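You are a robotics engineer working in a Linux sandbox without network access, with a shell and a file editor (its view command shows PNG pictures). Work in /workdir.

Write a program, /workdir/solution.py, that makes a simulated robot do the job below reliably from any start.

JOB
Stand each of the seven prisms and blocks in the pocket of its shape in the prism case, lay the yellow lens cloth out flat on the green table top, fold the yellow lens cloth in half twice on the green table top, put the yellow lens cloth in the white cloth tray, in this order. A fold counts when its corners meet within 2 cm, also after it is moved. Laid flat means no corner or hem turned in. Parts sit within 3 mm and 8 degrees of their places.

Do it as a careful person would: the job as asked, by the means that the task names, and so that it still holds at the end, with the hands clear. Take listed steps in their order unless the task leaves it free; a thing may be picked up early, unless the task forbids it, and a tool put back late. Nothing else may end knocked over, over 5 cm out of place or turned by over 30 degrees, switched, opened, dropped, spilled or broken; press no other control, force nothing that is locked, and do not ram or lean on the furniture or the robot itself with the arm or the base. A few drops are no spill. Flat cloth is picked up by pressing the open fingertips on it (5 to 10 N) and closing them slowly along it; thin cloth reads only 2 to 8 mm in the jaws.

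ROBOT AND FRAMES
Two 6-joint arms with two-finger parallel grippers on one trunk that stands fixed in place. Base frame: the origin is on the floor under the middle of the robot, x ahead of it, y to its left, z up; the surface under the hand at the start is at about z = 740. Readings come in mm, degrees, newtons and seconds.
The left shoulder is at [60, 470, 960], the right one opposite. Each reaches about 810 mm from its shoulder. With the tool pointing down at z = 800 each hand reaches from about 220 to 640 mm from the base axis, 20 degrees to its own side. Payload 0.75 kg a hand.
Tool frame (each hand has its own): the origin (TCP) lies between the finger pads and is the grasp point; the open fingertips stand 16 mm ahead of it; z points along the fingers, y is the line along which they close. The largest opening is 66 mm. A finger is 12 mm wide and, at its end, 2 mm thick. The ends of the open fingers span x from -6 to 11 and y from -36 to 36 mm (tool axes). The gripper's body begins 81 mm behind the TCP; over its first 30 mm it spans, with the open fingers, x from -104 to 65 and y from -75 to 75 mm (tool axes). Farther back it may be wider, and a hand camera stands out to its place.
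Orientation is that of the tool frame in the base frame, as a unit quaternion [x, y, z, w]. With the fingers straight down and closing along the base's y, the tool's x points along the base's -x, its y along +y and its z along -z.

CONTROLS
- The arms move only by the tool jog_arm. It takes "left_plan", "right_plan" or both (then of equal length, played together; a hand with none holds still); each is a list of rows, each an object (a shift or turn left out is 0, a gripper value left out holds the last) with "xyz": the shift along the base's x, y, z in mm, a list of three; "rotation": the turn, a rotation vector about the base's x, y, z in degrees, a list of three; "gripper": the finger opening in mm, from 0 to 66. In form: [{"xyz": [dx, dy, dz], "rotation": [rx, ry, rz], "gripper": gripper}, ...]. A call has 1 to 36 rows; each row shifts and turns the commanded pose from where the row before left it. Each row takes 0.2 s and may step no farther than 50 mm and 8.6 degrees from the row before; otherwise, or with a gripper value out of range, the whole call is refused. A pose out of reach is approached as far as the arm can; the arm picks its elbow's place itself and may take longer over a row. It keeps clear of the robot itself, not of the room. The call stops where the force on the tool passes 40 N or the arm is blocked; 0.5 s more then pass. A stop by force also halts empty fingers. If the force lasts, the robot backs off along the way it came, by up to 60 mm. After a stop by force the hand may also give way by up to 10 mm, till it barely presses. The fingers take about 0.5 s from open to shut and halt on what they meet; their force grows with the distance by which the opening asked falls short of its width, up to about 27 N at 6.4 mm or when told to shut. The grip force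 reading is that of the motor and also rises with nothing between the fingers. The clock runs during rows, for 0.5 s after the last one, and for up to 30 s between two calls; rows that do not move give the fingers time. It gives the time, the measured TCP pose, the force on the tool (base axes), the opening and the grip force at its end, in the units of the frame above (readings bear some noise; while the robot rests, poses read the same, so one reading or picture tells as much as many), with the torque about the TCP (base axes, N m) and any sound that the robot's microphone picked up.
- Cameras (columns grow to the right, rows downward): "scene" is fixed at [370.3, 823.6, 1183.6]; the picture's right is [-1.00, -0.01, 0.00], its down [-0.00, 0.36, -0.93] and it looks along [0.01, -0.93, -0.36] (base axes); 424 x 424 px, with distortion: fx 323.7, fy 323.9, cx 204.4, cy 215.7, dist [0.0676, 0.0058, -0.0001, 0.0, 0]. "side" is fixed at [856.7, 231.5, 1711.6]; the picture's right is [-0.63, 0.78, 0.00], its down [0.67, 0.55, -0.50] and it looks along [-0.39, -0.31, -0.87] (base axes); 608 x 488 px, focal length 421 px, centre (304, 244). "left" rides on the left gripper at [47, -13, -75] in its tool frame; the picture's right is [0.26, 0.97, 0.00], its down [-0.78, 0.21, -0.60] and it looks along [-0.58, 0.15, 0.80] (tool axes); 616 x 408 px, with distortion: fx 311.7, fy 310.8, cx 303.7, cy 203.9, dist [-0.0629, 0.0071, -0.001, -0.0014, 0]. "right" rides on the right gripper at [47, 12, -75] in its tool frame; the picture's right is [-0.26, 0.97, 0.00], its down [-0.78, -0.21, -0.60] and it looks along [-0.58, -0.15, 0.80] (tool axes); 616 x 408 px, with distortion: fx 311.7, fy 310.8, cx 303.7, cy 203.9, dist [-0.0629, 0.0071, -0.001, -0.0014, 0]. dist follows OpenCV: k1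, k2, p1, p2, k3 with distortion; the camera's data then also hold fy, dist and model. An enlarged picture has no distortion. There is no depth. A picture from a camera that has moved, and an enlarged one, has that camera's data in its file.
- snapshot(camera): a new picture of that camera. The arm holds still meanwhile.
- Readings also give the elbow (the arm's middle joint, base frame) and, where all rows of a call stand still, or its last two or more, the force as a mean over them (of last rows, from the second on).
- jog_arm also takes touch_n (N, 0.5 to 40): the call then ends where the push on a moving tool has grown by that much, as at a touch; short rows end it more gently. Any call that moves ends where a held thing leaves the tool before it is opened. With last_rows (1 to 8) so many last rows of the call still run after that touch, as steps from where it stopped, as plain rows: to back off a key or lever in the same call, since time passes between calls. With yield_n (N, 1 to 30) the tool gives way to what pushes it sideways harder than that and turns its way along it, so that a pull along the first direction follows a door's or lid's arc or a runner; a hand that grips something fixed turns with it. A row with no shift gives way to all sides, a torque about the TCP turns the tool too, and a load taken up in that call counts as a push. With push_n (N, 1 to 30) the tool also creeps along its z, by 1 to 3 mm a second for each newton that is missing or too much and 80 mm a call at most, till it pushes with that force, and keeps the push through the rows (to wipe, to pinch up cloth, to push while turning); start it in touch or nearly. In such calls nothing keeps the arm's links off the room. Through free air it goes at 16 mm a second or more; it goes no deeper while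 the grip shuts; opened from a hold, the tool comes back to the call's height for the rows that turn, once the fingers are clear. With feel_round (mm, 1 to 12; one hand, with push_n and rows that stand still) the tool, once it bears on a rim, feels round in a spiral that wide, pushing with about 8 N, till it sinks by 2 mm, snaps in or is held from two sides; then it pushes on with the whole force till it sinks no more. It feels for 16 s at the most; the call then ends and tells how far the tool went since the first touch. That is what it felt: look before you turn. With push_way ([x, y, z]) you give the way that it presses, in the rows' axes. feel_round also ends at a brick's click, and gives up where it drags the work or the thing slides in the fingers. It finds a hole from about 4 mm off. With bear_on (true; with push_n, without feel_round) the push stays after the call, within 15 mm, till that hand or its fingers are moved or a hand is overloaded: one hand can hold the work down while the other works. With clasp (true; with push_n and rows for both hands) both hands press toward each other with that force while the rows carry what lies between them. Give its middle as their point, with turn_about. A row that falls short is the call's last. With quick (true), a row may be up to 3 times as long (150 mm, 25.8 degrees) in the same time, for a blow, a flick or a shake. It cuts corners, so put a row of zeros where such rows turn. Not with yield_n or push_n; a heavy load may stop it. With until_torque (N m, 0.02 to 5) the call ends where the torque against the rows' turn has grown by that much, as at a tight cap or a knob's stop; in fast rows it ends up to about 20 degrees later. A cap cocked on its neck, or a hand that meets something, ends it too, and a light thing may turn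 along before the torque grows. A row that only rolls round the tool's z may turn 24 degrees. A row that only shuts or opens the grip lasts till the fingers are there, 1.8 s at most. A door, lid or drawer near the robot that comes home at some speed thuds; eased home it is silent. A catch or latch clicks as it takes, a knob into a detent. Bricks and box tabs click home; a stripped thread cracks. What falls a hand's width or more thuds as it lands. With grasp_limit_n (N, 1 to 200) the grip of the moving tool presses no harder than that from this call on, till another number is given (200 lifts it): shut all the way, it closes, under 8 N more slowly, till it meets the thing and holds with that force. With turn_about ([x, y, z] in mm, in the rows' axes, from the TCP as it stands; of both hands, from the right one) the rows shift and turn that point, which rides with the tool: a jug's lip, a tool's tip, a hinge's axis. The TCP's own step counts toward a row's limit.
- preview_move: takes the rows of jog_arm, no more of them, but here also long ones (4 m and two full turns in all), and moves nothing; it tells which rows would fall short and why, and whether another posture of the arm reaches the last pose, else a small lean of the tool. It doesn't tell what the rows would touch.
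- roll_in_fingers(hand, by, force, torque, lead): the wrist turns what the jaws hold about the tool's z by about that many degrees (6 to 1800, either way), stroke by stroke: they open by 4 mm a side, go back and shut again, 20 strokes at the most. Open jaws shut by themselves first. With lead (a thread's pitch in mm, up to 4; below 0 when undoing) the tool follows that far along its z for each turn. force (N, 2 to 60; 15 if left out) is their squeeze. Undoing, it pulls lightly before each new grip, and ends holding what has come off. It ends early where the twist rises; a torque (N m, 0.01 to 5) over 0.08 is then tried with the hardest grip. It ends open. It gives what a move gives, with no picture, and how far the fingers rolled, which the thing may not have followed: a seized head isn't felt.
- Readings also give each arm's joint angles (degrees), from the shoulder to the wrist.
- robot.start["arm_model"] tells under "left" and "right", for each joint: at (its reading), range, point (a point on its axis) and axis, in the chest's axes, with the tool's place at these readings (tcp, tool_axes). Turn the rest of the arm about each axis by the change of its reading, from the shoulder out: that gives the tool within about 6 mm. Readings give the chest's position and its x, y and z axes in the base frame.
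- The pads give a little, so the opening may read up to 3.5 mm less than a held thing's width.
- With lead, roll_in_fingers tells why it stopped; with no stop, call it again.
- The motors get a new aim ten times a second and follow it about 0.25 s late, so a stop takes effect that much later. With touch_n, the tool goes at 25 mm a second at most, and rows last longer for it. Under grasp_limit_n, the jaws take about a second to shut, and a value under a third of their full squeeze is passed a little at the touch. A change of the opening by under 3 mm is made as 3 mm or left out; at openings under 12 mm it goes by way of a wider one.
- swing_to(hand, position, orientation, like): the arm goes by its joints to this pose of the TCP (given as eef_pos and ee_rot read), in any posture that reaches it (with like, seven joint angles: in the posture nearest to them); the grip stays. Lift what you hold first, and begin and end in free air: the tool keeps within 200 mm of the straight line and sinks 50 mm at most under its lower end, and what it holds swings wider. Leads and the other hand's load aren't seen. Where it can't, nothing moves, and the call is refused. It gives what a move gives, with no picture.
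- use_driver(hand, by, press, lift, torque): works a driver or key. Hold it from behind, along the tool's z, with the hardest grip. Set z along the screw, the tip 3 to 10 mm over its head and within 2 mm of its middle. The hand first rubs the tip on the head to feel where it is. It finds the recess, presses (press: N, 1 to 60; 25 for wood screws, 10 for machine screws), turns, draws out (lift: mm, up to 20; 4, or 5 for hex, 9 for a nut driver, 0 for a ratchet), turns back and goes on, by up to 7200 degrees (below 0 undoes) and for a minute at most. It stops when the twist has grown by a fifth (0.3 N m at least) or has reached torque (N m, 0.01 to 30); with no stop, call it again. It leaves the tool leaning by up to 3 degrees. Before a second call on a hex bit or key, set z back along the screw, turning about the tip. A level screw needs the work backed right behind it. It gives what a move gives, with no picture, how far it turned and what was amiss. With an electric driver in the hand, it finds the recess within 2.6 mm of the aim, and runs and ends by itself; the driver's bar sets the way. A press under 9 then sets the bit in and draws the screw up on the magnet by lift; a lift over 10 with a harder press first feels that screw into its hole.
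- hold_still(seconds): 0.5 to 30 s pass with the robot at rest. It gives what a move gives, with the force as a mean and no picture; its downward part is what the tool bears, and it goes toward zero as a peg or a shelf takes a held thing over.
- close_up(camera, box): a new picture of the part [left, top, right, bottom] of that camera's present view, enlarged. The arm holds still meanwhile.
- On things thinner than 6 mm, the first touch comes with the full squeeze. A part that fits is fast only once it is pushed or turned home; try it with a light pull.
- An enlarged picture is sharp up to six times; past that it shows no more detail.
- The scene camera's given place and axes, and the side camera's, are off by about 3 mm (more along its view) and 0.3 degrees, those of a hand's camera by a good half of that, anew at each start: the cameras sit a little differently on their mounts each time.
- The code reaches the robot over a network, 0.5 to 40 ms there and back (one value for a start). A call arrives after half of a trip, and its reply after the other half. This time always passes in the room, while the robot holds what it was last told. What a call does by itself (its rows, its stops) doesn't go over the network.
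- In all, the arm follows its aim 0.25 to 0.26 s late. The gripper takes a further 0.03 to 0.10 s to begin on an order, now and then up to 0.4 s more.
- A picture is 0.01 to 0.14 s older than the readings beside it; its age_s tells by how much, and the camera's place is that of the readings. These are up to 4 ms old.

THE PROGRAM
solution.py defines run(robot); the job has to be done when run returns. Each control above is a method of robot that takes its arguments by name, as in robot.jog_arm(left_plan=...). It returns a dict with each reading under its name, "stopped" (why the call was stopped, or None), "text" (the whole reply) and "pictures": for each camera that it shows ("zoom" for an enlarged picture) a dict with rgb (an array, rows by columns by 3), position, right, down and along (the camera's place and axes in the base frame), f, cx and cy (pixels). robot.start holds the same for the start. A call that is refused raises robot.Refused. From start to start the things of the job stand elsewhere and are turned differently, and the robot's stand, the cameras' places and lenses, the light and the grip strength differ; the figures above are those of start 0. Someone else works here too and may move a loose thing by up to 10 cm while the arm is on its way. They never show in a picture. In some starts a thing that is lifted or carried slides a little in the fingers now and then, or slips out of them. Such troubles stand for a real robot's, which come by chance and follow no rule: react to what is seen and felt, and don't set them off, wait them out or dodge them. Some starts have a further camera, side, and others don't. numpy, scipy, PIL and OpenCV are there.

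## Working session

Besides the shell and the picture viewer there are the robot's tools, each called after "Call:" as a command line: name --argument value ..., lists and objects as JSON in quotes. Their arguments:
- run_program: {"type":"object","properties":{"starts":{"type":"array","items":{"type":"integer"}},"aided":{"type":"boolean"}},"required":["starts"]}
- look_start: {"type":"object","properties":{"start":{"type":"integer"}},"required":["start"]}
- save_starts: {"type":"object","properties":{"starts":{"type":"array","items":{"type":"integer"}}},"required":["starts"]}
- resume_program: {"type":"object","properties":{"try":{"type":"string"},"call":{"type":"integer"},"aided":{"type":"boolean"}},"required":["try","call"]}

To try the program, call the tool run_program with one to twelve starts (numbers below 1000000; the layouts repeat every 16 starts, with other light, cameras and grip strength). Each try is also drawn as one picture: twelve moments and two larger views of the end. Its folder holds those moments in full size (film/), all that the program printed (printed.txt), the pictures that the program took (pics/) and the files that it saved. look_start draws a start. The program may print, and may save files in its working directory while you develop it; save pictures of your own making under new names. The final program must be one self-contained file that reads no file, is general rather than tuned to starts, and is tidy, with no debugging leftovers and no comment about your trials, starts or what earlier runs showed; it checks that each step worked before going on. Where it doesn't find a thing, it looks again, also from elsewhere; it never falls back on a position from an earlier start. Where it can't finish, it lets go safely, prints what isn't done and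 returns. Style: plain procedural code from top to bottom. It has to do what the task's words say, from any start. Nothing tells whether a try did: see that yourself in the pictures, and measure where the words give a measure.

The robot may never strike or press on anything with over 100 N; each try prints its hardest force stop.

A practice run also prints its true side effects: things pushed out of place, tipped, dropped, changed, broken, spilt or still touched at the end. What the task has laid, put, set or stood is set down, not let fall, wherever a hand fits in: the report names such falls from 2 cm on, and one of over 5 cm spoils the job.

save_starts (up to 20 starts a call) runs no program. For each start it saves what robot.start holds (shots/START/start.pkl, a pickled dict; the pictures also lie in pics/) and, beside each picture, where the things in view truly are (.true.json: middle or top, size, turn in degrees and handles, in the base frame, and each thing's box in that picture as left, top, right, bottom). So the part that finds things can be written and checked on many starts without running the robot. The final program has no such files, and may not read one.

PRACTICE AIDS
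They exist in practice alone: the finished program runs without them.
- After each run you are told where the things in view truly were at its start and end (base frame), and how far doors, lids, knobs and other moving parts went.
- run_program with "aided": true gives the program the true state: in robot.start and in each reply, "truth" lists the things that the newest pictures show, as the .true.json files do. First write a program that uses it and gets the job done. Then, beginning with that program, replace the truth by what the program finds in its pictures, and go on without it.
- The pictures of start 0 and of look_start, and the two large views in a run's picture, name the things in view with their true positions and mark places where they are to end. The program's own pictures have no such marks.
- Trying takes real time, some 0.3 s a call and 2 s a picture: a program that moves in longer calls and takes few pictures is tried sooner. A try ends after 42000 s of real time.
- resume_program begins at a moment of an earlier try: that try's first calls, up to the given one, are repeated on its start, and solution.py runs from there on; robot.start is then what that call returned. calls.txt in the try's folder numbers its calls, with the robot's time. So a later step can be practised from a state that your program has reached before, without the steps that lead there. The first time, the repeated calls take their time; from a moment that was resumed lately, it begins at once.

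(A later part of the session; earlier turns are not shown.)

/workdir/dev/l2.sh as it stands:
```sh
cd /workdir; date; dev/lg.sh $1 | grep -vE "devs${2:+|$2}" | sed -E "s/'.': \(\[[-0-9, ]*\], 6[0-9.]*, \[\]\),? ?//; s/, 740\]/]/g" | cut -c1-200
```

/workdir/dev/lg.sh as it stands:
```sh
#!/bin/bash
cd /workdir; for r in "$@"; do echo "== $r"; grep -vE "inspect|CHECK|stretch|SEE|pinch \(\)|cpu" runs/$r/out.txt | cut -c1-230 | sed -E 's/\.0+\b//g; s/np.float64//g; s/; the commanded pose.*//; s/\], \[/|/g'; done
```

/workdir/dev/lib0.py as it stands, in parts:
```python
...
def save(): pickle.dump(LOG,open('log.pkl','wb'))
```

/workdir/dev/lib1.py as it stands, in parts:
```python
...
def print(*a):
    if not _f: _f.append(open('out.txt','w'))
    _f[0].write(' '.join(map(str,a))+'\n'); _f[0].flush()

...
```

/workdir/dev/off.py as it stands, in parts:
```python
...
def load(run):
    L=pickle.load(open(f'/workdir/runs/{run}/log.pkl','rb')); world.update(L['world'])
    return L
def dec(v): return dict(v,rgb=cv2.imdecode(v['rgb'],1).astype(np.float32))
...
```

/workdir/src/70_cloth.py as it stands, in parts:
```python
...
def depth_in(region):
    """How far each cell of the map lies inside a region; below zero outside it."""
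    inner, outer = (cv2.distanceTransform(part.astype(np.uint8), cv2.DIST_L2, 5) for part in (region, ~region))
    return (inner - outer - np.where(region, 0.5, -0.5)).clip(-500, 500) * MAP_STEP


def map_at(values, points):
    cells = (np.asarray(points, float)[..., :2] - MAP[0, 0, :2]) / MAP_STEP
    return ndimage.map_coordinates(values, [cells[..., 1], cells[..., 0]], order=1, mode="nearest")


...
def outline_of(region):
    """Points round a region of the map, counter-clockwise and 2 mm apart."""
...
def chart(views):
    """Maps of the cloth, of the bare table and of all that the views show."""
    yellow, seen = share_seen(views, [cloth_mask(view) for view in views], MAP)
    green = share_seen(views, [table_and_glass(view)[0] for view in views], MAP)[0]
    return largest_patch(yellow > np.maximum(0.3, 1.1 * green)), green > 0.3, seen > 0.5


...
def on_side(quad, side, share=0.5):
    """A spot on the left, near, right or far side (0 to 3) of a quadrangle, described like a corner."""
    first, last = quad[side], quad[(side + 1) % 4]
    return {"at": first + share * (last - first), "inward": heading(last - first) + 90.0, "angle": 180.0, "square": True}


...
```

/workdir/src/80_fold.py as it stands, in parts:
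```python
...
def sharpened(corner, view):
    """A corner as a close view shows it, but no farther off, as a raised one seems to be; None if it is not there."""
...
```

```bash
cd /workdir && cat src/30_see.py src/70_cloth.py src/90_start.py
```

```text
# ---------------------------------------------------------------- pictures

def as_view(picture):
    """A picture free of distortion, with its camera's pose and lens."""
    rgb, focal = np.asarray(picture["rgb"]), float(picture["f"])
    centre = np.array([picture["cx"], picture["cy"]]) - 0.5
    if picture.get("dist") is not None:
        lens = np.array([[focal, 0, centre[0]], [0, picture.get("fy", focal), centre[1]], [0, 0, 1.0]])
        plain = np.array([[focal, 0, centre[0]], [0, focal, centre[1]], [0, 0, 1.0]])
        maps = cv2.initUndistortRectifyMap(lens, np.asarray(picture["dist"], float), None, plain,
                                           rgb.shape[1::-1], cv2.CV_32FC1)
        rgb = cv2.remap(rgb, *maps, cv2.INTER_CUBIC, borderMode=cv2.BORDER_REPLICATE)
    u, _, vt = np.linalg.svd(np.array([picture["right"], picture["down"], picture["along"]], float).T)
    return {"rgb": rgb.astype(np.float32), "focal": focal, "centre": centre,
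            "pose": (np.array(picture["position"], float), u @ vt)}


def project(view, points):
    local = (np.asarray(points, float) - view["pose"][0]) @ view["pose"][1]
    return local[..., :2] / np.maximum(local[..., 2:], 1e-3) * view["focal"] + view["centre"]


def on_plane(view, pixels, z):
    """Where the rays through these pixels meet the height z."""
    flat = (np.asarray(pixels, float) - view["centre"]) / view["focal"]
    rays = np.concatenate([flat, np.ones_like(flat[..., :1])], axis=-1) @ view["pose"][1].T
    return view["pose"][0] + rays * (z - view["pose"][0][2]) / np.minimum(rays[..., 2:], -1e-3)


def inside(view, pixels, border=0.0):
    height, width = view["rgb"].shape[:2]
    return np.all((pixels >= border) & (pixels <= np.array([width, height]) - 1 - border), axis=-1)


def sample(image, pixels):
    """Values of an image at a two-dimensional array of pixels; zero outside."""
    pixels = np.clip(pixels, -1e4, 1e4).astype(np.float32)
    return cv2.remap(image.astype(np.float32, copy=False), pixels[..., 0], pixels[..., 1], cv2.INTER_LINEAR)


def bare_view(camera):
    """What a camera would see now, without taking the picture."""
    view = dict(world["lenses"][camera])
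    if camera in HANDS:
        view["pose"] = compose(tool(camera), camera_mount(camera))
    return view


def look(camera, around=None):
    """Take a picture, enlarged on the points `around` if any are given."""
    whole, box = bare_view(camera), None
    if around is not None:
        size, pixels = np.array(whole["rgb"].shape[1::-1]), project(whole, around)
        low, high = np.clip(pixels.min(axis=0), 0, size), np.clip(pixels.max(axis=0), 0, size)
        half = size * max(((high - low) / size).max(), 1 / 6) / 2
        middle = np.clip((low + high) / 2, half, size - half)
        if half[0] < 0.42 * size[0]:
            box = [int(round(v)) for v in np.r_[middle - half, middle + half]]
    if box is None:
        view = as_view(world["robot"].snapshot(camera=camera)["pictures"][camera])
    else:
        view = as_view(world["robot"].close_up(camera=camera, box=box)["pictures"]["zoom"])
    view["camera"] = camera
    if camera in HANDS:
        view.update(pose=whole["pose"], q=world[camera]["q"].copy(), opening=opening(camera))
    return view


def grid_on(low, high, step, z):
    """Points on a level plane: rows run along y, columns along x."""
    x, y = np.meshgrid(np.arange(low[0], high[0], step), np.arange(low[1], high[1], step))
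    return np.stack([x, y, np.full_like(x, z)], axis=-1)


def edge_normals(view, points, tangents):
    """Pixels of points on edges, and the edges' normals in the picture."""
    pixels = project(view, points)
    along = unit(project(view, points + 0.1 * tangents) - pixels)
    return pixels, np.c_[-along[:, 1], along[:, 0]]


def edge_slopes(view, points, normals, pivot):
    """How far points move along their normals, in pixels, for a shift (mm) and turn (degrees) about `pivot`."""
    position, R = view["pose"]
    local = (points - position) @ R
    depth = local[:, 2:]
    per_mm = np.c_[normals, -(normals * local[:, :2]).sum(axis=1, keepdims=True) / depth] @ R.T * view["focal"] / depth
    return np.c_[per_mm, np.radians(np.cross(points - pivot, per_mm))]


def strongest_step(strength, offsets):
    """For each row of edge strengths: the offset of its peak, to a fraction of a pixel, and the peak's height."""
    peak, height = strength.argmax(axis=1), strength.max(axis=1)
    close = np.abs(offsets - offsets[peak][:, None]) < 1.6
    weight = np.clip(strength - 0.6 * height[:, None], 0, None) * close + 1e-9
    return (weight * offsets).sum(axis=1) / weight.sum(axis=1), height * (peak > 0) * (peak < len(offsets) - 1)


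def robust_step(slopes, misses, scale, prior, step=0.0):
    """Least squares that shrugs off misses well beyond `scale`. Gives the step and its information."""
    step = step + np.zeros(slopes.shape[1])
    for width in (3.0, 2.0, 1.4, 1.0, 1.0):
        weight = 1.0 / (1.0 + ((misses - slopes @ step) / (width * scale)) ** 2) ** 2
        information = slopes.T @ (slopes * weight[:, None]) + prior
        step = np.linalg.solve(information, slopes.T @ (weight * misses))
    return step, information


def nudged(pose, step):
    return pose[0] + step[:3], to_matrix(step[3:]) @ pose[1]


def viewpoint(hand, target, distance, direction, pixel=(300, 150), roll=None):
    """Joints that put `target` at that pixel of the hand's camera, seen as nearly as possible from
    `distance` along `direction`. `roll` asks for a heading of the tool. None if there are none."""
    lens, mount, best = world["lenses"][hand], camera_mount(hand), (np.inf, None)
    ray = mount[1] @ unit(np.r_[(np.array(pixel) - lens["centre"]) / lens["focal"], 1.0])
    away = unit(lifted(target - world[hand]["shoulder"], 0.0))
    for give in (0.0, 0.15, 0.3, 0.5, 0.8, 1.2):
        sight = unit(unit(direction) + give * away)
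        base = Rotation.align_vectors([sight], [ray])[0].as_matrix()
        for spin in range(0, 360, 20):
            R = to_matrix(sight * spin) @ base
            pose = (target - sight * distance * (1 + 0.3 * give) - R @ mount[0], R)
            q = posture_for(hand, pose, margin=3.0)
            if q is None or lowest_point(pose) < TABLE_Z + 75.0 or pose[0][0] < 240.0:
                continue
            cost = 200.0 * give + 0.25 * np.abs(q - world[hand]["q"]).max() + 0.1 * abs(q[3])
            cost += 0.0 if roll is None else abs(wrap(heading(R[:, 1]) - 90.0 - roll))
            best = min(best, (cost, q), key=lambda option: option[0])
    return best[1]


# ---------------------------------------------------------------- seeing the cloth and the tray

CLOTH_SIDE, TRAY_SIDE, TRAY_HEIGHT = 290.0, 210.0, 25.0
MAP_STEP = 2.0
MAP = grid_on((150, -800), (950, 600), MAP_STEP, TABLE_Z + 1.5)
SQUARE = np.array([[1.0, 1], [-1, 1], [-1, -1], [1, -1]]) / 2


def cloth_mask(view):
    r, g, b = np.moveaxis(cv2.GaussianBlur(view["rgb"], (0, 0), 0.6) + 4.0, -1, 0).clip(1.0)
    return (r * g > 3.0 * b * b) & (r > 0.9 * g) & (r < 1.55 * g) & (g > 35)


def largest_patch(mask):
    labels = ndimage.label(mask)[0]
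    return ndimage.binary_fill_holes(labels == 1 + np.bincount(labels.ravel(), minlength=2)[1:].argmax())


def depth_in(region):
    """How far each cell of the map lies inside a region; below zero outside it."""
    inner, outer = (cv2.distanceTransform(part.astype(np.uint8), cv2.DIST_L2, 5) for part in (region, ~region))
    return (inner - outer - np.where(region, 0.5, -0.5)).clip(-500, 500) * MAP_STEP


def map_at(values, points):
    cells = (np.asarray(points, float)[..., :2] - MAP[0, 0, :2]) / MAP_STEP
    return ndimage.map_coordinates(values, [cells[..., 1], cells[..., 0]], order=1, mode="nearest")


def region_of(polygon):
    cells = (np.asarray(polygon)[:, :2] - MAP[0, 0, :2]) / MAP_STEP * 16
    return cv2.fillPoly(np.zeros(MAP.shape[:2], np.uint8), [cells.round().astype(np.int32)], 1, shift=4) > 0


def outline_of(region):
    """Points round a region of the map, counter-clockwise and 2 mm apart."""
    contours = cv2.findContours(region.astype(np.uint8), cv2.RETR_EXTERNAL, cv2.CHAIN_APPROX_NONE)[0]
    line = max(contours, key=len)[::-1, 0] * MAP_STEP + MAP[0, 0, :2]
    line = ndimage.gaussian_filter1d(line, 0.8, axis=0, mode="wrap")
    line = np.r_[line, line[:1]]
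    marks = np.r_[0.0, np.cumsum(np.linalg.norm(np.diff(line, axis=0), axis=1))]
    return np.array([np.interp(np.arange(0.0, marks[-1] - 1.0, 2.0), marks, axis) for axis in line.T]).T


def rectangle(place, length, width):
    """The corners of a level rectangle round a pose, counter-clockwise from its far left one."""
    return apply(place, np.c_[SQUARE * [length, width], np.zeros(4)])


def swing_all(goals, floor=TABLE_Z + 70.0, grip=66.0):
    """Take hands through free air to their joints, together."""
    tracks = {hand: swing_track(hand, q, floor, ()) for hand, q in goals.items()}
    follow(pace(tracks, 45.0), {hand: [grip] for hand in goals})
    return all(gap(tool(hand), tool_at(hand, q))[0] < 15.0 or swing(hand, q, floor) for hand, q in goals.items())


def rest(hand):
    return posture_for(hand, (world[hand]["shoulder"] + [280.0, 0.0, 60.0], pointing(0.0, 15.0)))


def step_aside(hands):
    for hand in hands:
        if np.abs(world[hand]["q"] - rest(hand)).max() > 5.0:
            swing(hand, rest(hand))


def reach_to(hand, point):
    return np.linalg.norm(np.asarray(point)[..., :2] - world[hand]["shoulder"][:2], axis=-1)


def watch(spot):
    """Pictures of a spot of the table from high above, taken by the hands that are near enough."""
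    target, goals = lifted(spot, TABLE_Z), {}
    near = sorted(HANDS, key=lambda hand: reach_to(hand, target))
    near = near if reach_to(near[1], target) <= 770.0 else near[:1]
    for hand in near:
        outward = heading(target - world[hand]["shoulder"])
        options = (viewpoint(hand, target, distance, sight_line(outward, tilt), (305, 95 + 50 * len(near)), outward)
                   for distance, tilt in ((510.0, 18.0), (460.0, 5.0), (435.0, -8.0), (380.0, -15.0)))
        goals[hand] = next((q for q in options if q is not None), None)
    near = [hand for hand in near if goals[hand] is not None]
    if len(near) == 2 and apart({hand: {"q": q, "pose": tool_at(hand, q), "gape": 66.0} for hand, q in goals.items()}) < 30.0:
        near = near[:1]
    swing_all({hand: goals[hand] if hand in near else rest(hand) for hand in HANDS})
    return [look(hand) for hand in near]


def chart(views):
    """Maps of the cloth, of the bare table and of all that the views show."""
    yellow, seen = share_seen(views, [cloth_mask(view) for view in views], MAP)
    green = share_seen(views, [table_and_glass(view)[0] for view in views], MAP)[0]
    return largest_patch(yellow > np.maximum(0.3, 1.1 * green)), green > 0.3, seen > 0.5


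def see_cloth():
    """The cloth's outline, from as many views as it takes to see all of it; None if it is nowhere on the table."""
    views, spot, outline = [], world["cloth"], None
    elsewhere = [(450, -50), (520, -380), (520, 250), (680, -250), (420, -600), (420, 550)]
    for _ in range(7):
        views += watch(spot)
        cloth, _, seen = chart(views)
        if cloth.sum() * MAP_STEP ** 2 < 5000.0:
            spot = elsewhere[0]
            elsewhere = elsewhere[1:] + [spot]
            continue
        outline, world["cloth"] = outline_of(cloth), MAP[cloth].mean(axis=0)
        cut = outline[map_at(depth_in(seen), outline) < 3.0]
        if len(cut) < 3:
            break
        spot = cut[np.linalg.norm(cut - spot[:2], axis=1).argmax()]
    return outline


def area_of(outline):
    return cv2.contourArea(outline.astype(np.float32))


def four_corners(outline, out):
    """An outline's corners as a rectangle's, counter-clockwise from the far left one as seen along the heading `out`."""
    yaw = out + wrap(cv2.minAreaRect(outline.astype(np.float32))[2] - out, 90.0)
    return [{"at": outline[(outline @ bearing(yaw + angle)[:2]).argmax()], "inward": yaw + angle + 180.0, "angle": 90.0}
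            for angle in (45.0, 135.0, 225.0, 315.0)]


def shape_of(outline, corners):
    """The lengths of the left, near, right and far side between four corners, and how far the outline strays from them."""
    points = np.array([corner["at"] for corner in corners])
    stray = max(abs(cv2.pointPolygonTest(points.astype(np.float32), point, True)) for point in outline.tolist())
    return np.linalg.norm(np.roll(points, -1, axis=0) - points, axis=1), stray


def quadrangle(outline, out):
    """Where straight lines along an outline's four sides meet, counter-clockwise from the far left as seen along `out`."""
    ends, lines = np.array([corner["at"] for corner in four_corners(outline, out)]), []
    for first, last in zip(ends, np.roll(ends, -1, axis=0)):
        length, along = np.linalg.norm(last - first), unit(last - first)
        x, y = np.array([along, [-along[1], along[0]]]) @ (outline - (first + last) / 2).T
        own = (np.abs(x) < 0.5 * length - 14.0) & (np.abs(y) < 35.0)
        dx, dy, *point = cv2.fitLine((outline[own] if own.sum() > 5 else np.array([first, last])).astype(np.float32),
                                     cv2.DIST_HUBER, 1.5, 0.01, 0.01).ravel()
        lines.append([-dy, dx, dy * point[0] - dx * point[1]])
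    meetings = np.cross(np.roll(lines, 1, axis=0), lines)
    return meetings[:, :2] / (meetings[:, 2:] + 1e-9)


def on_side(quad, side, share=0.5):
    """A spot on the left, near, right or far side (0 to 3) of a quadrangle, described like a corner."""
    first, last = quad[side], quad[(side + 1) % 4]
    return {"at": first + share * (last - first), "inward": heading(last - first) + 90.0, "angle": 180.0, "square": True}


def frame_of(spot):
    return lifted(spot["at"], TABLE_Z), turn(2, spot["inward"])


def sides_of(quad):
    return np.linalg.norm(np.roll(quad, -1, axis=0) - quad, axis=1)


def displacement(points, normals, views, reach):
    """The motion on the table that lays points of the cloth's outline on its border with the green in the views, and
    by how much most of them fit it then."""
    offsets, pivot, slopes, misses = np.arange(-reach - 9.0, reach + 9.1), points.mean(axis=0), [], []
    for view in views:
        pixels = project(view, points[:, None] + offsets[:, None] * normals[:, None] + 1.5 * UP)
        yellow, green = (sample(mask & ~finger_mask(view), pixels) for mask in (cloth_mask(view), table_and_glass(view)[0]))
        step = ndimage.correlate1d(yellow, np.array([1.0, 1, 1, 0, -1, -1, -1]) / 3, axis=1)
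        found, height = strongest_step((step * (np.roll(green, -6, axis=1) > 0.5))[:, 9:-9], offsets[9:-9])
        slopes.append(np.c_[normals[:, :2], np.radians(np.cross(points - pivot, normals)[:, 2])][height > 0.6])
        misses.append(found[height > 0.6])
    slopes, misses, prior = np.concatenate(slopes), np.concatenate(misses), np.diag([0.01, 0.01, 0.5])
    step = robust_step(slopes, misses, 2.0, prior, robust_step(slopes, misses, reach / 4.0, prior)[0])[0]
    R, misfit = turn(2, step[2]), np.percentile(np.abs(misses - slopes @ step), 85) if len(misses) > 12 else reach
    log("   displacement", step, len(misses), len(points), misfit)
    return (pivot + lifted(step, 0.0) - R @ pivot, R), misfit


def find_tray(views):
    """The pose of the tray's floor, by matching a white square on the green; None if the views do not show it."""
    greens = [table_and_glass(view)[0] for view in views]
    whites = [(view["rgb"].min(axis=2) > 85) & ~green & ~cloth_mask(view) for view, green in zip(views, greens)]
    white, green = (share_seen(views, masks, MAP + (TRAY_HEIGHT - 4.0) * UP)[0] for masks in (whites, greens))
    evidence, half, best = np.float32(white * (MAP[..., 0] > 200.0) - green), 90, (0.0, None)
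    for yaw in np.arange(-45.0, 45.0, 1.5):
        pattern = np.zeros((2 * half + 1, 2 * half + 1), np.float32)
        for side, value in ((TRAY_SIDE + 40.0, -1.0), (TRAY_SIDE, 1.0), (TRAY_SIDE - 70.0, 0.3)):
            corners = (SQUARE @ turn(2, yaw)[:2, :2].T * side / MAP_STEP + half) * 16
            cv2.fillPoly(pattern, [corners.round().astype(np.int32)], value, shift=4)
        _, score, _, (x, y) = cv2.minMaxLoc(cv2.filter2D(evidence, -1, pattern / np.abs(pattern).sum()))
        if score > best[0]:
            best = (score, (lifted(MAP[y, x], TABLE_Z + 3.0), turn(2, yaw)))
    return best[1] if best[0] > 0.4 else None


def corners_along(outline):
    """The convex corners of an outline, each with its place, inward bisector and angle."""
    def angles(reach):
        ahead, behind = np.roll(outline, -reach, axis=0) - outline, np.roll(outline, reach, axis=0) - outline
        return np.degrees(np.arctan2(behind[:, 1], behind[:, 0]) - np.arctan2(ahead[:, 1], ahead[:, 0])) % 360, ahead

    wide, ahead = angles(14)
    fine = angles(6)[0]
    blunt = wide + fine
    peaks = np.flatnonzero((blunt == ndimage.minimum_filter1d(blunt, 21, mode="wrap")) & (wide < 150))
    return [{"at": outline[k], "inward": heading(ahead[k]) + wide[k] / 2, "angle": wide[k],
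             "doubt": abs(wide[k] - 92.0) + 0.7 * abs(fine[k] - 98.0)} for k in peaks]


def choose_strip_place(room):
    """The point a little to the right at which the cloth has room when it is folded once."""
    rim = along_outline(SQUARE * [CLOTH_SIDE / 2, CLOTH_SIDE], 20.0, 0.0)[0]
    return min((np.array([358.0, y, TABLE_Z]) for y in range(-60, -201, -10)),
               key=lambda point: 5.0 * max(0.0, 32.0 - map_at(room, point + rim[rim[:, 1] > 0]).min()) - point[1])


def choose_place(room):
    """The pose at which the flat cloth has room on the table, within reach of both hands."""
    clear = depth_in(~region_of(rectangle(world["case"], *2 * CASE_HALF[:2])))
    middles, best = grid_on((380, -200), (520, 100), 5.0, TABLE_Z).reshape(-1, 1, 3), (np.inf, None)
    for yaw in range(-30, 31, 5):
        corners = rectangle((np.zeros(3), turn(2, yaw)), 295.0, 295.0)
        rim = middles + along_outline(corners[:, :2], 20.0, 0.0)[0]
        nearest = map_at(clear, rim).min(axis=1)
        cost = 2.0 * (18.0 - map_at(room, rim).min(axis=1)).clip(0) + 0.4 * abs(yaw)
        cost += 3.0 * (25.0 - nearest).clip(0) + 0.4 * (55.0 - nearest).clip(0)
        cost += 0.3 * (20.0 - map_at(clear, rim + 60.0 * bearing(yaw)).min(axis=1)).clip(0)
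        cost += 3.0 * (270.0 - rim[..., 0].min(axis=1)).clip(0)
        for hand, own in zip(HANDS, (corners[:2], corners[2:])):
            reach = reach_to(hand, middles + own).max(axis=1)
            cost += 0.1 * (reach - 560.0).clip(0) + 0.4 * (reach - 670.0).clip(0) + 10.0 * (reach - 715.0).clip(0)
        best = min(best, (cost.min(), (middles[cost.argmin(), 0], turn(2, yaw))), key=lambda option: option[0])
    return best[1]


# ---------------------------------------------------------------- the job

def wake_up(robot):
    start = robot.start
    world.update(robot=robot, sightings=[], stay=0, case=None, loose={}, seated={}, missed=[],
                 lenses={camera: as_view(picture) for camera, picture in start["pictures"].items()})
    for hand in HANDS:
        shoulder = np.array(start["arm_model"][hand]["point"][1]) + [0.0, 0.0, start["chest position"][2]]
        world[hand] = {"shoulder": shoulder, "calibration": np.zeros(len(CALIBRATION_SPREAD)), "slack": np.zeros(6)}
        world[hand]["q"] = read_joints(hand, start)
        world[hand]["mount"] = compose(inverse(tool(hand)), world["lenses"][hand]["pose"])
    take_readings(start)
```

```bash
cd /workdir && dev/l2.sh 080_start57 | head -60; ls runs/080_start57 runs/080_start57/pics | head -50
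```

```text
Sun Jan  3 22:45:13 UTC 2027
== 080_start57
[116 230s] push_tray () -> True open 65.5 59.8
[118 233s] tray [ 442. -500.  743.] 21 [22.   10.65  0.  ]
[121 237s] RES flat max 407 []
[121 237s] fold once 1 [(55.977054446069104)] [[558, 99|270, 139|242, -146|521, -187]]
[124 241s]   grab () -> None open 65.5 65.9
[124 241s] fold_once () -> None open 65.5 65.9
[124 241s] FAILED the first fold
[131 264s] push_tray () -> True open 65.5 59.8
[134 267s] tray [ 366. -160.  743.] 21 [-22. -16.   0.]
[134 267s] pushed [-22. -16.   0.]
[134 267s] RES end max 360 []
runs/080_start57:
calls.txt
film
film.png
log.pkl
out.txt
pics
printed.txt
solution.py

runs/080_start57/pics:
138_right.json
138_right.png
148_right.json
148_right.png
150_right.json
150_right.png
151_left.json
151_left.png
153_left.json
153_left.png
154_right.json
154_right.png
157_right.json
157_right.png
165_right.json
165_right.png
166_left.json
166_left.png
```

View /workdir/runs/080_start57/film.png

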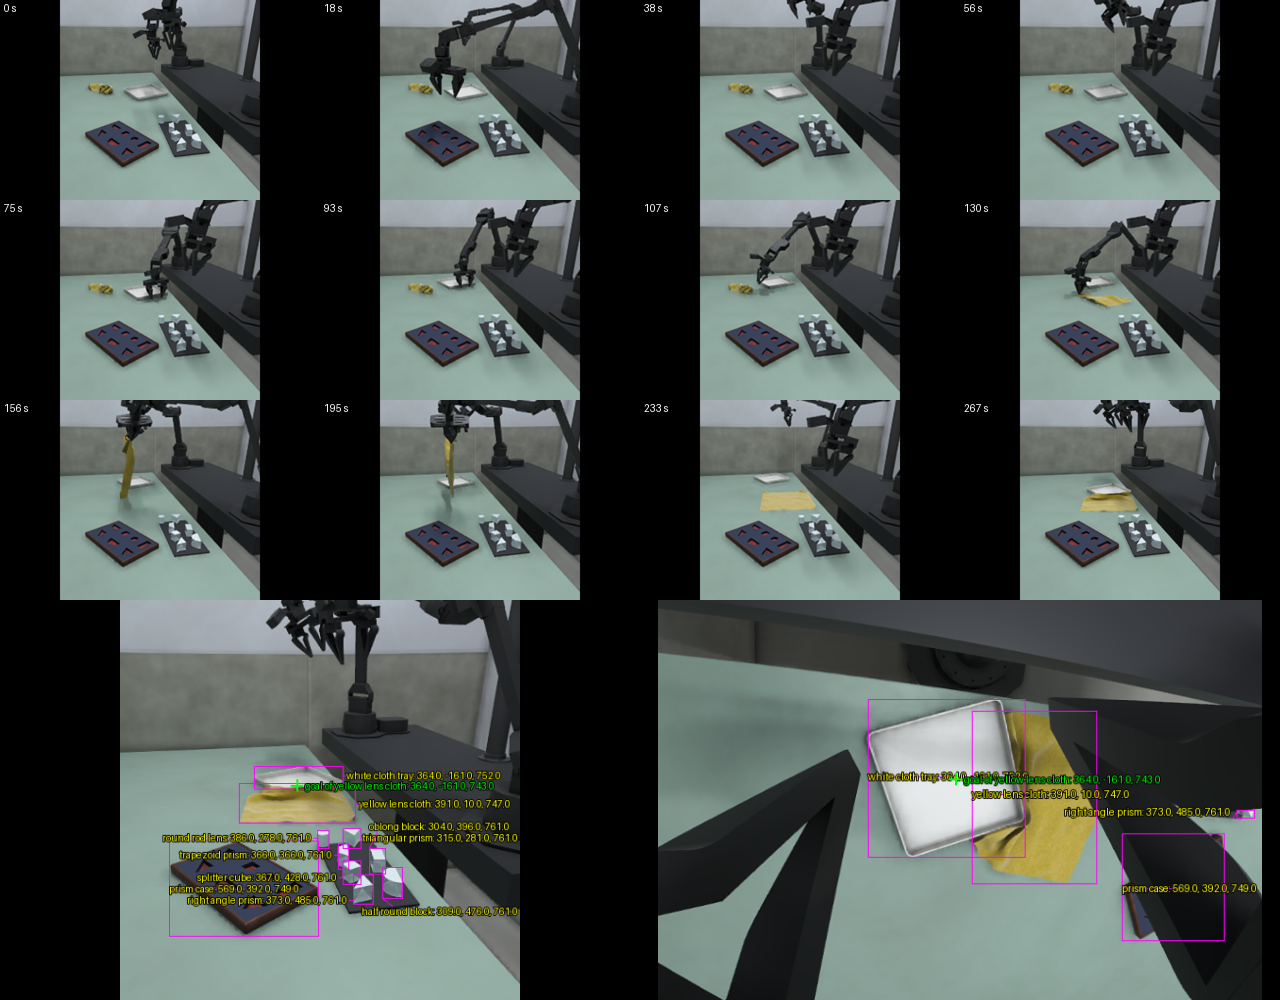

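```bash
cd /workdir && python3 -c "
from PIL import Image
a=[Image.open('runs/080_start57/pics/'+n) for n in ('153_left.png','154_right.png','151_left.png','150_right.png')]
o=Image.new('RGB',(1232,816))
for i,x in enumerate(a): o.paste(x,((i%2)*616,(i//2)*408))
o.save('v/a.png')"; cat dev/off.py dev/hooks.py dev/trace.py
```

```text
import glob,pickle,sys,time,json
exec(''.join(open(f).read() for f in sorted(glob.glob('/workdir/src/*.py'))))
np.set_printoptions(precision=2,suppress=True,linewidth=200)
class Fake:
    def __init__(s,n): s.start=pickle.load(open(f'/workdir/shots/{n%16}/start.pkl','rb'))
def truth0(n): return {t['name']:t for t in json.load(open(f'/workdir/shots/{n%16}/pics/000_side.true.json'))['things']}
def load(run):
    L=pickle.load(open(f'/workdir/runs/{run}/log.pkl','rb')); world.update(L['world'])
    return L
def dec(v): return dict(v,rgb=cv2.imdecode(v['rgb'],1).astype(np.float32))
def show(ims,cols,w=None,fn='/workdir/v/a.png'):
    ims=[np.clip(i,0,255).astype(np.uint8) for i in ims]; ims=[np.dstack([i]*3) if i.ndim==2 else i for i in ims]
    w=w or 1800//cols; h=int(w*ims[0].shape[0]/ims[0].shape[1]); o=[]
    for im in ims:
        s=min(w/im.shape[1],h/im.shape[0]); im=cv2.resize(im,None,fx=s,fy=s,interpolation=cv2.INTER_AREA)[:h,:w]; b=np.zeros((h,w,3),np.uint8); b[:im.shape[0],:im.shape[1]]=im; o.append(b)
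    while len(o)%cols: o.append(np.zeros((h,w,3),np.uint8))
    cv2.imwrite(fn,np.vstack([np.hstack(o[i:i+cols]) for i in range(0,len(o),cols)])[:,:,::-1])
def draw_prism(im,view,name,pose,col=(255,0,0)):
    fr=wire_frame(name,1.5); w=edges_in_sight(fr,apply(inverse(pose),view['pose'][0]))
    for p in project(view,apply(pose,fr[0][w>0])): cv2.circle(im,(int(p[0]*8),int(p[1]*8)),6,col,-1,cv2.LINE_AA,3)
    return im
def u8(v): return np.ascontiguousarray(np.clip(v['rgb'],0,255).astype(np.uint8))


# ================= DEV HOOKS (not in the final program)
import pickle as _pk, time as _tm, traceback as _tb
VERBOSE=False; _out=[]; VIEWS=[]; MOVES=[]; TRUTH={}
def log(*a):
    if not _out: _out.append(open('out.txt','w'))
    np.set_printoptions(precision=2,suppress=True,linewidth=200)
    _out[0].write('[%d %.0fs] '%(_Rob.n,world.get('readings',{}).get('clock',0))+' '.join(('%.2f'%x if isinstance(x,float) else str(x)) for x in a)+'\n'); _out[0].flush()
class _Rob:
    n=0
    def __init__(s,r): s.r=r; s.start=r.start; s.Refused=r.Refused; s.note(r.start)
    def note(s,o):
        for t in o.get('truth') or []: TRUTH[t['name']]=t
    def __getattr__(s,name):
        def f(**k):
            o=getattr(s.r,name)(**k); _Rob.n+=1; s.note(o)
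            if o.get('stopped'): log('STOPPED',name,o['stopped'][:150])
            if k.get('push_n') and VERBOSE: log('TEXT',o['text'][:900].replace('\n',' | '))
            for key in o:
                if 'short' in key: log('SHORT',key,str(o[key])[:150])
            return o
        return f
_look=look
def look(camera,around=None):
    v=_look(camera,around); v['n']=_Rob.n
    VIEWS.append(dict(v,rgb=cv2.imencode('.png',v['rgb'].astype(np.uint8))[1],tag=world.get('tag'),truth=dict(TRUTH)))
    return v
_follow=follow
def follow(paths,grips=None,**o):
    before={h:(world[h]['q'].copy(),world[h]['slack'].copy()) for h in paths}
    r=_follow(paths,grips,**o)
    for h in paths: MOVES.append((h,before[h],np.array(paths[h]),world[h]['q'].copy(),r,o))
    return r
def dump():
    _pk.dump(dict(views=VIEWS,moves=MOVES,world={k:v for k,v in world.items() if k not in('robot','readings')},truth=TRUTH,ckpt=CKPT),open('log.pkl','wb'))
def dev_run(robot,fn):
    try: fn(_Rob(robot))
    except Exception: log(_tb.format_exc()); print("EXC",_tb.format_exc()[-200:])
    finally: log('cpu',_tm.process_time()); dump()
CKPT={}
def checkpoint(name):
    w={k:v for k,v in world.items() if k not in('robot','surveyed','lenses')}
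    w['readings']={k:v for k,v in w['readings'].items() if k not in('pictures','truth')}
    w['lenses']={c:dict(v,rgb=v['rgb'].shape) for c,v in world['lenses'].items()}
    CKPT[name]=(_Rob.n,_pk.dumps(w)); log('CHECKPOINT',name,_Rob.n)
def restore(robot,blob):
    import base64,zlib
    n,b=_pk.loads(zlib.decompress(base64.b64decode(blob))); world.update(_pk.loads(b)); _Rob.n=n; world['robot']=robot
    for v in world['lenses'].values(): v['rgb']=np.zeros(v['rgb'],np.float32)
def _short(x):
    if isinstance(x,tuple) and len(x)==2 and isinstance(x[0],np.ndarray) and x[0].shape==(3,) and getattr(x[1],'shape',0)==(3,3):
        return '<%s tilt%.0f yaw%.0f>'%(np.round(x[0],1).tolist(),np.degrees(np.arccos(np.clip(x[1][2,2],-1,1))),heading(x[1][:,0]))
    if isinstance(x,(tuple,list)): return '('+', '.join(_short(y) for y in x[:6])+')'
    if isinstance(x,dict): return 'view' if 'rgb' in x else '{'+', '.join(k[:6]+':'+_short(v) for k,v in x.items())+'}'
    if isinstance(x,np.ndarray): return str(np.round(x,1).tolist()) if x.size<13 else 'arr'+str(x.shape)
    if isinstance(x,(float,np.floating)): return '%.2f'%x
    return str(x)[:40]
_depth=[0]
def trace(*names,args=3):
    for n in names:
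        def mk(n,f):
            def g(*a,**k):
                _depth[0]+=1
                try: r=f(*a,**k)
                finally: _depth[0]-=1
                log('  '*_depth[0]+n,_short(a[:args]),'->',_short(r),'open %.1f %.1f'%(opening('left'),opening('right')))
                return r
            return g
        globals()[n]=mk(n,globals()[n])
```

View /workdir/v/a.png

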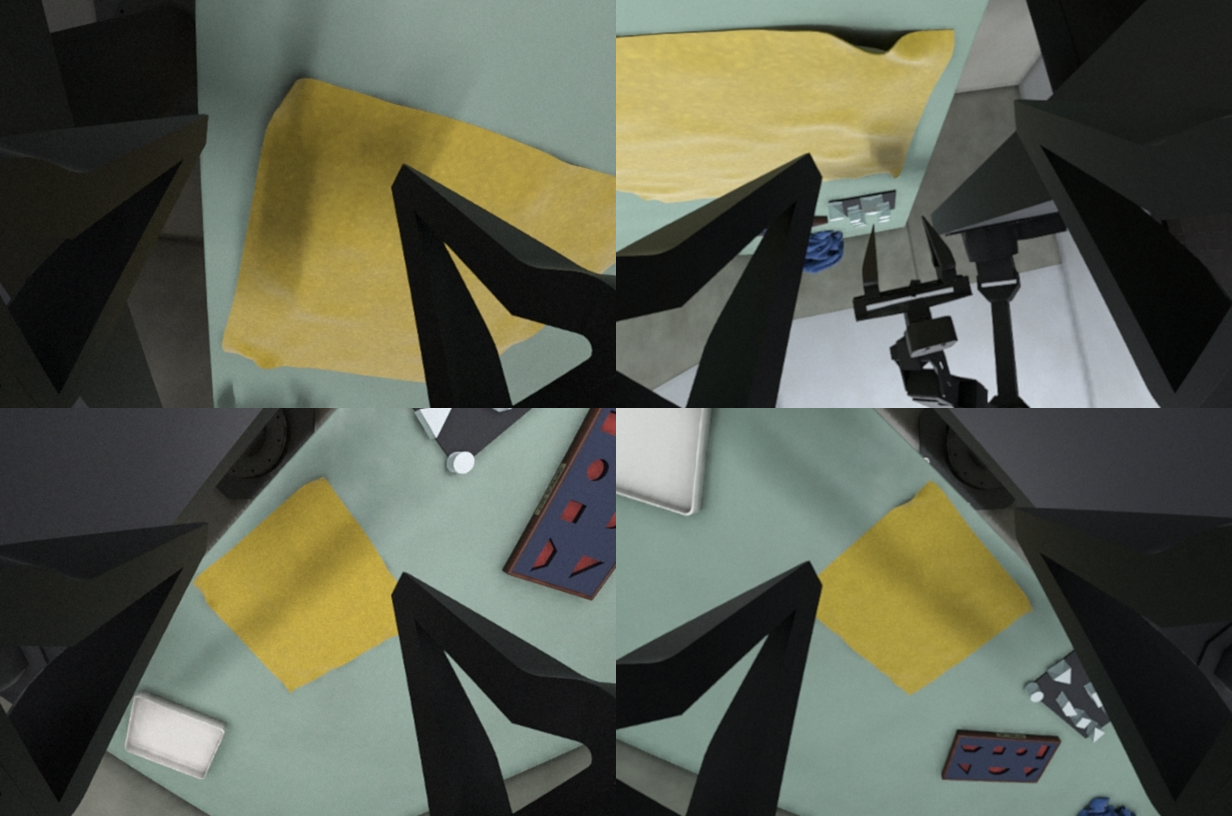

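```bash
cd /workdir && cat dev/lg.sh; grep -E "inspect|pinch" runs/080_start57/out.txt; cat > /tmp/t1.py <<'E'
exec(open('/workdir/dev/off.py').read())
L=load('080_start57')
V=[dec(v) for v in L['views'] if v['tag']=='hover']
quad=np.array([[558, 99],[270, 139],[242, -146],[521, -187.]])
for v,s in zip(V,(45/288,1-45/288)):
    c=on_side(quad,1,s)
    cloth,_,seen=chart([v]); o=outline_of(cloth)
    d=np.linalg.norm(o-c['at'],axis=1); print(v['camera'],c, d.min(), (d<28).sum(), map_at(depth_in(seen),o[d<28]).round(), sharpened(c,v))
E
python3 /tmp/t1.py; grep -n "def share_seen" -A16 src/40_case.py; grep -n "def finger_mask" -A16 src/*.py
```

```text
#!/bin/bash
cd /workdir; for r in "$@"; do echo "== $r"; grep -vE "inspect|CHECK|stretch|SEE|pinch \(\)|cpu" runs/$r/out.txt | cut -c1-230 | sed -E 's/\.0+\b//g; s/np.float64//g; s/; the commanded pose.*//; s/\], \[/|/g'; done
[124 241s]  inspect {'l': ([265.0, 95.0], None, -96, 0, 4), 'r': ([246.0, -101.0], None, 104, 47, 52)}
[124 241s]     pinch () -> False open 65.5 65.9
left {'at': array([265.62,  94.47]), 'inward': -5.611052272544072, 'angle': 180.0, 'square': True} 1.6258177011492665 29 [41. 39. 38. 37. 36. 34. 33. 32. 32. 32. 31. 31. 31. 31. 31. 31. 31. 30. 29. 29. 30. 30. 30. 31. 31. 32. 32. 33. 33.] {'at': array([263.95,  94.63]), 'inward': -5.611052272544072, 'angle': 180.0, 'square': True}
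right {'at': array([ 246.38, -101.47]), 'inward': -5.611052272544072, 'angle': 180.0, 'square': True} 20.586211887389098 20 [60. 59. 58. 57. 56. 54. 52. 50. 49. 48. 39. 39. 38. 37. 36. 36. 35. 36. 36. 35.] None
src/50_prisms.py:39:def finger_mask(view):
src/50_prisms.py-40-    mask = np.zeros(view["rgb"].shape[:2], np.uint8)
src/50_prisms.py-41-    if view["camera"] in HANDS:
src/50_prisms.py-42-        hand = compose(view["pose"], inverse(camera_mount(view["camera"])))
src/50_prisms.py-43-        for side, k in itertools.product((-1, 1), range(3)):
src/50_prisms.py-44-            corners = np.concatenate([finger_corners(section, view["opening"], side) for section in FINGER[k:k + 2]])
src/50_prisms.py-45-            pixels = project(view, apply(hand, corners)).clip(-2e4, 2e4)
src/50_prisms.py-46-            cv2.fillConvexPoly(mask, cv2.convexHull(pixels.astype(np.int32)), 1)
src/50_prisms.py-47-        rim = int(view["focal"] / 70) * 2 + 1
src/50_prisms.py-48-        mask = cv2.dilate(mask, np.ones((rim, rim), np.uint8))
src/50_prisms.py-49-    return mask > 0
src/50_prisms.py-50-
src/50_prisms.py-51-
src/50_prisms.py-52-def table_and_glass(view):
src/50_prisms.py-53-    """Masks of the bare table and of what is paler than it without being as dark as the pad."""
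src/50_prisms.py-54-    r, g, b = np.moveaxis(cv2.GaussianBlur(view["rgb"], (0, 0), 0.8) + 4.0, -1, 0).clip(1.0)
src/50_prisms.py-55-    green, blue = np.log(g * g / (r * b)) / 2, np.log(b / r)
```

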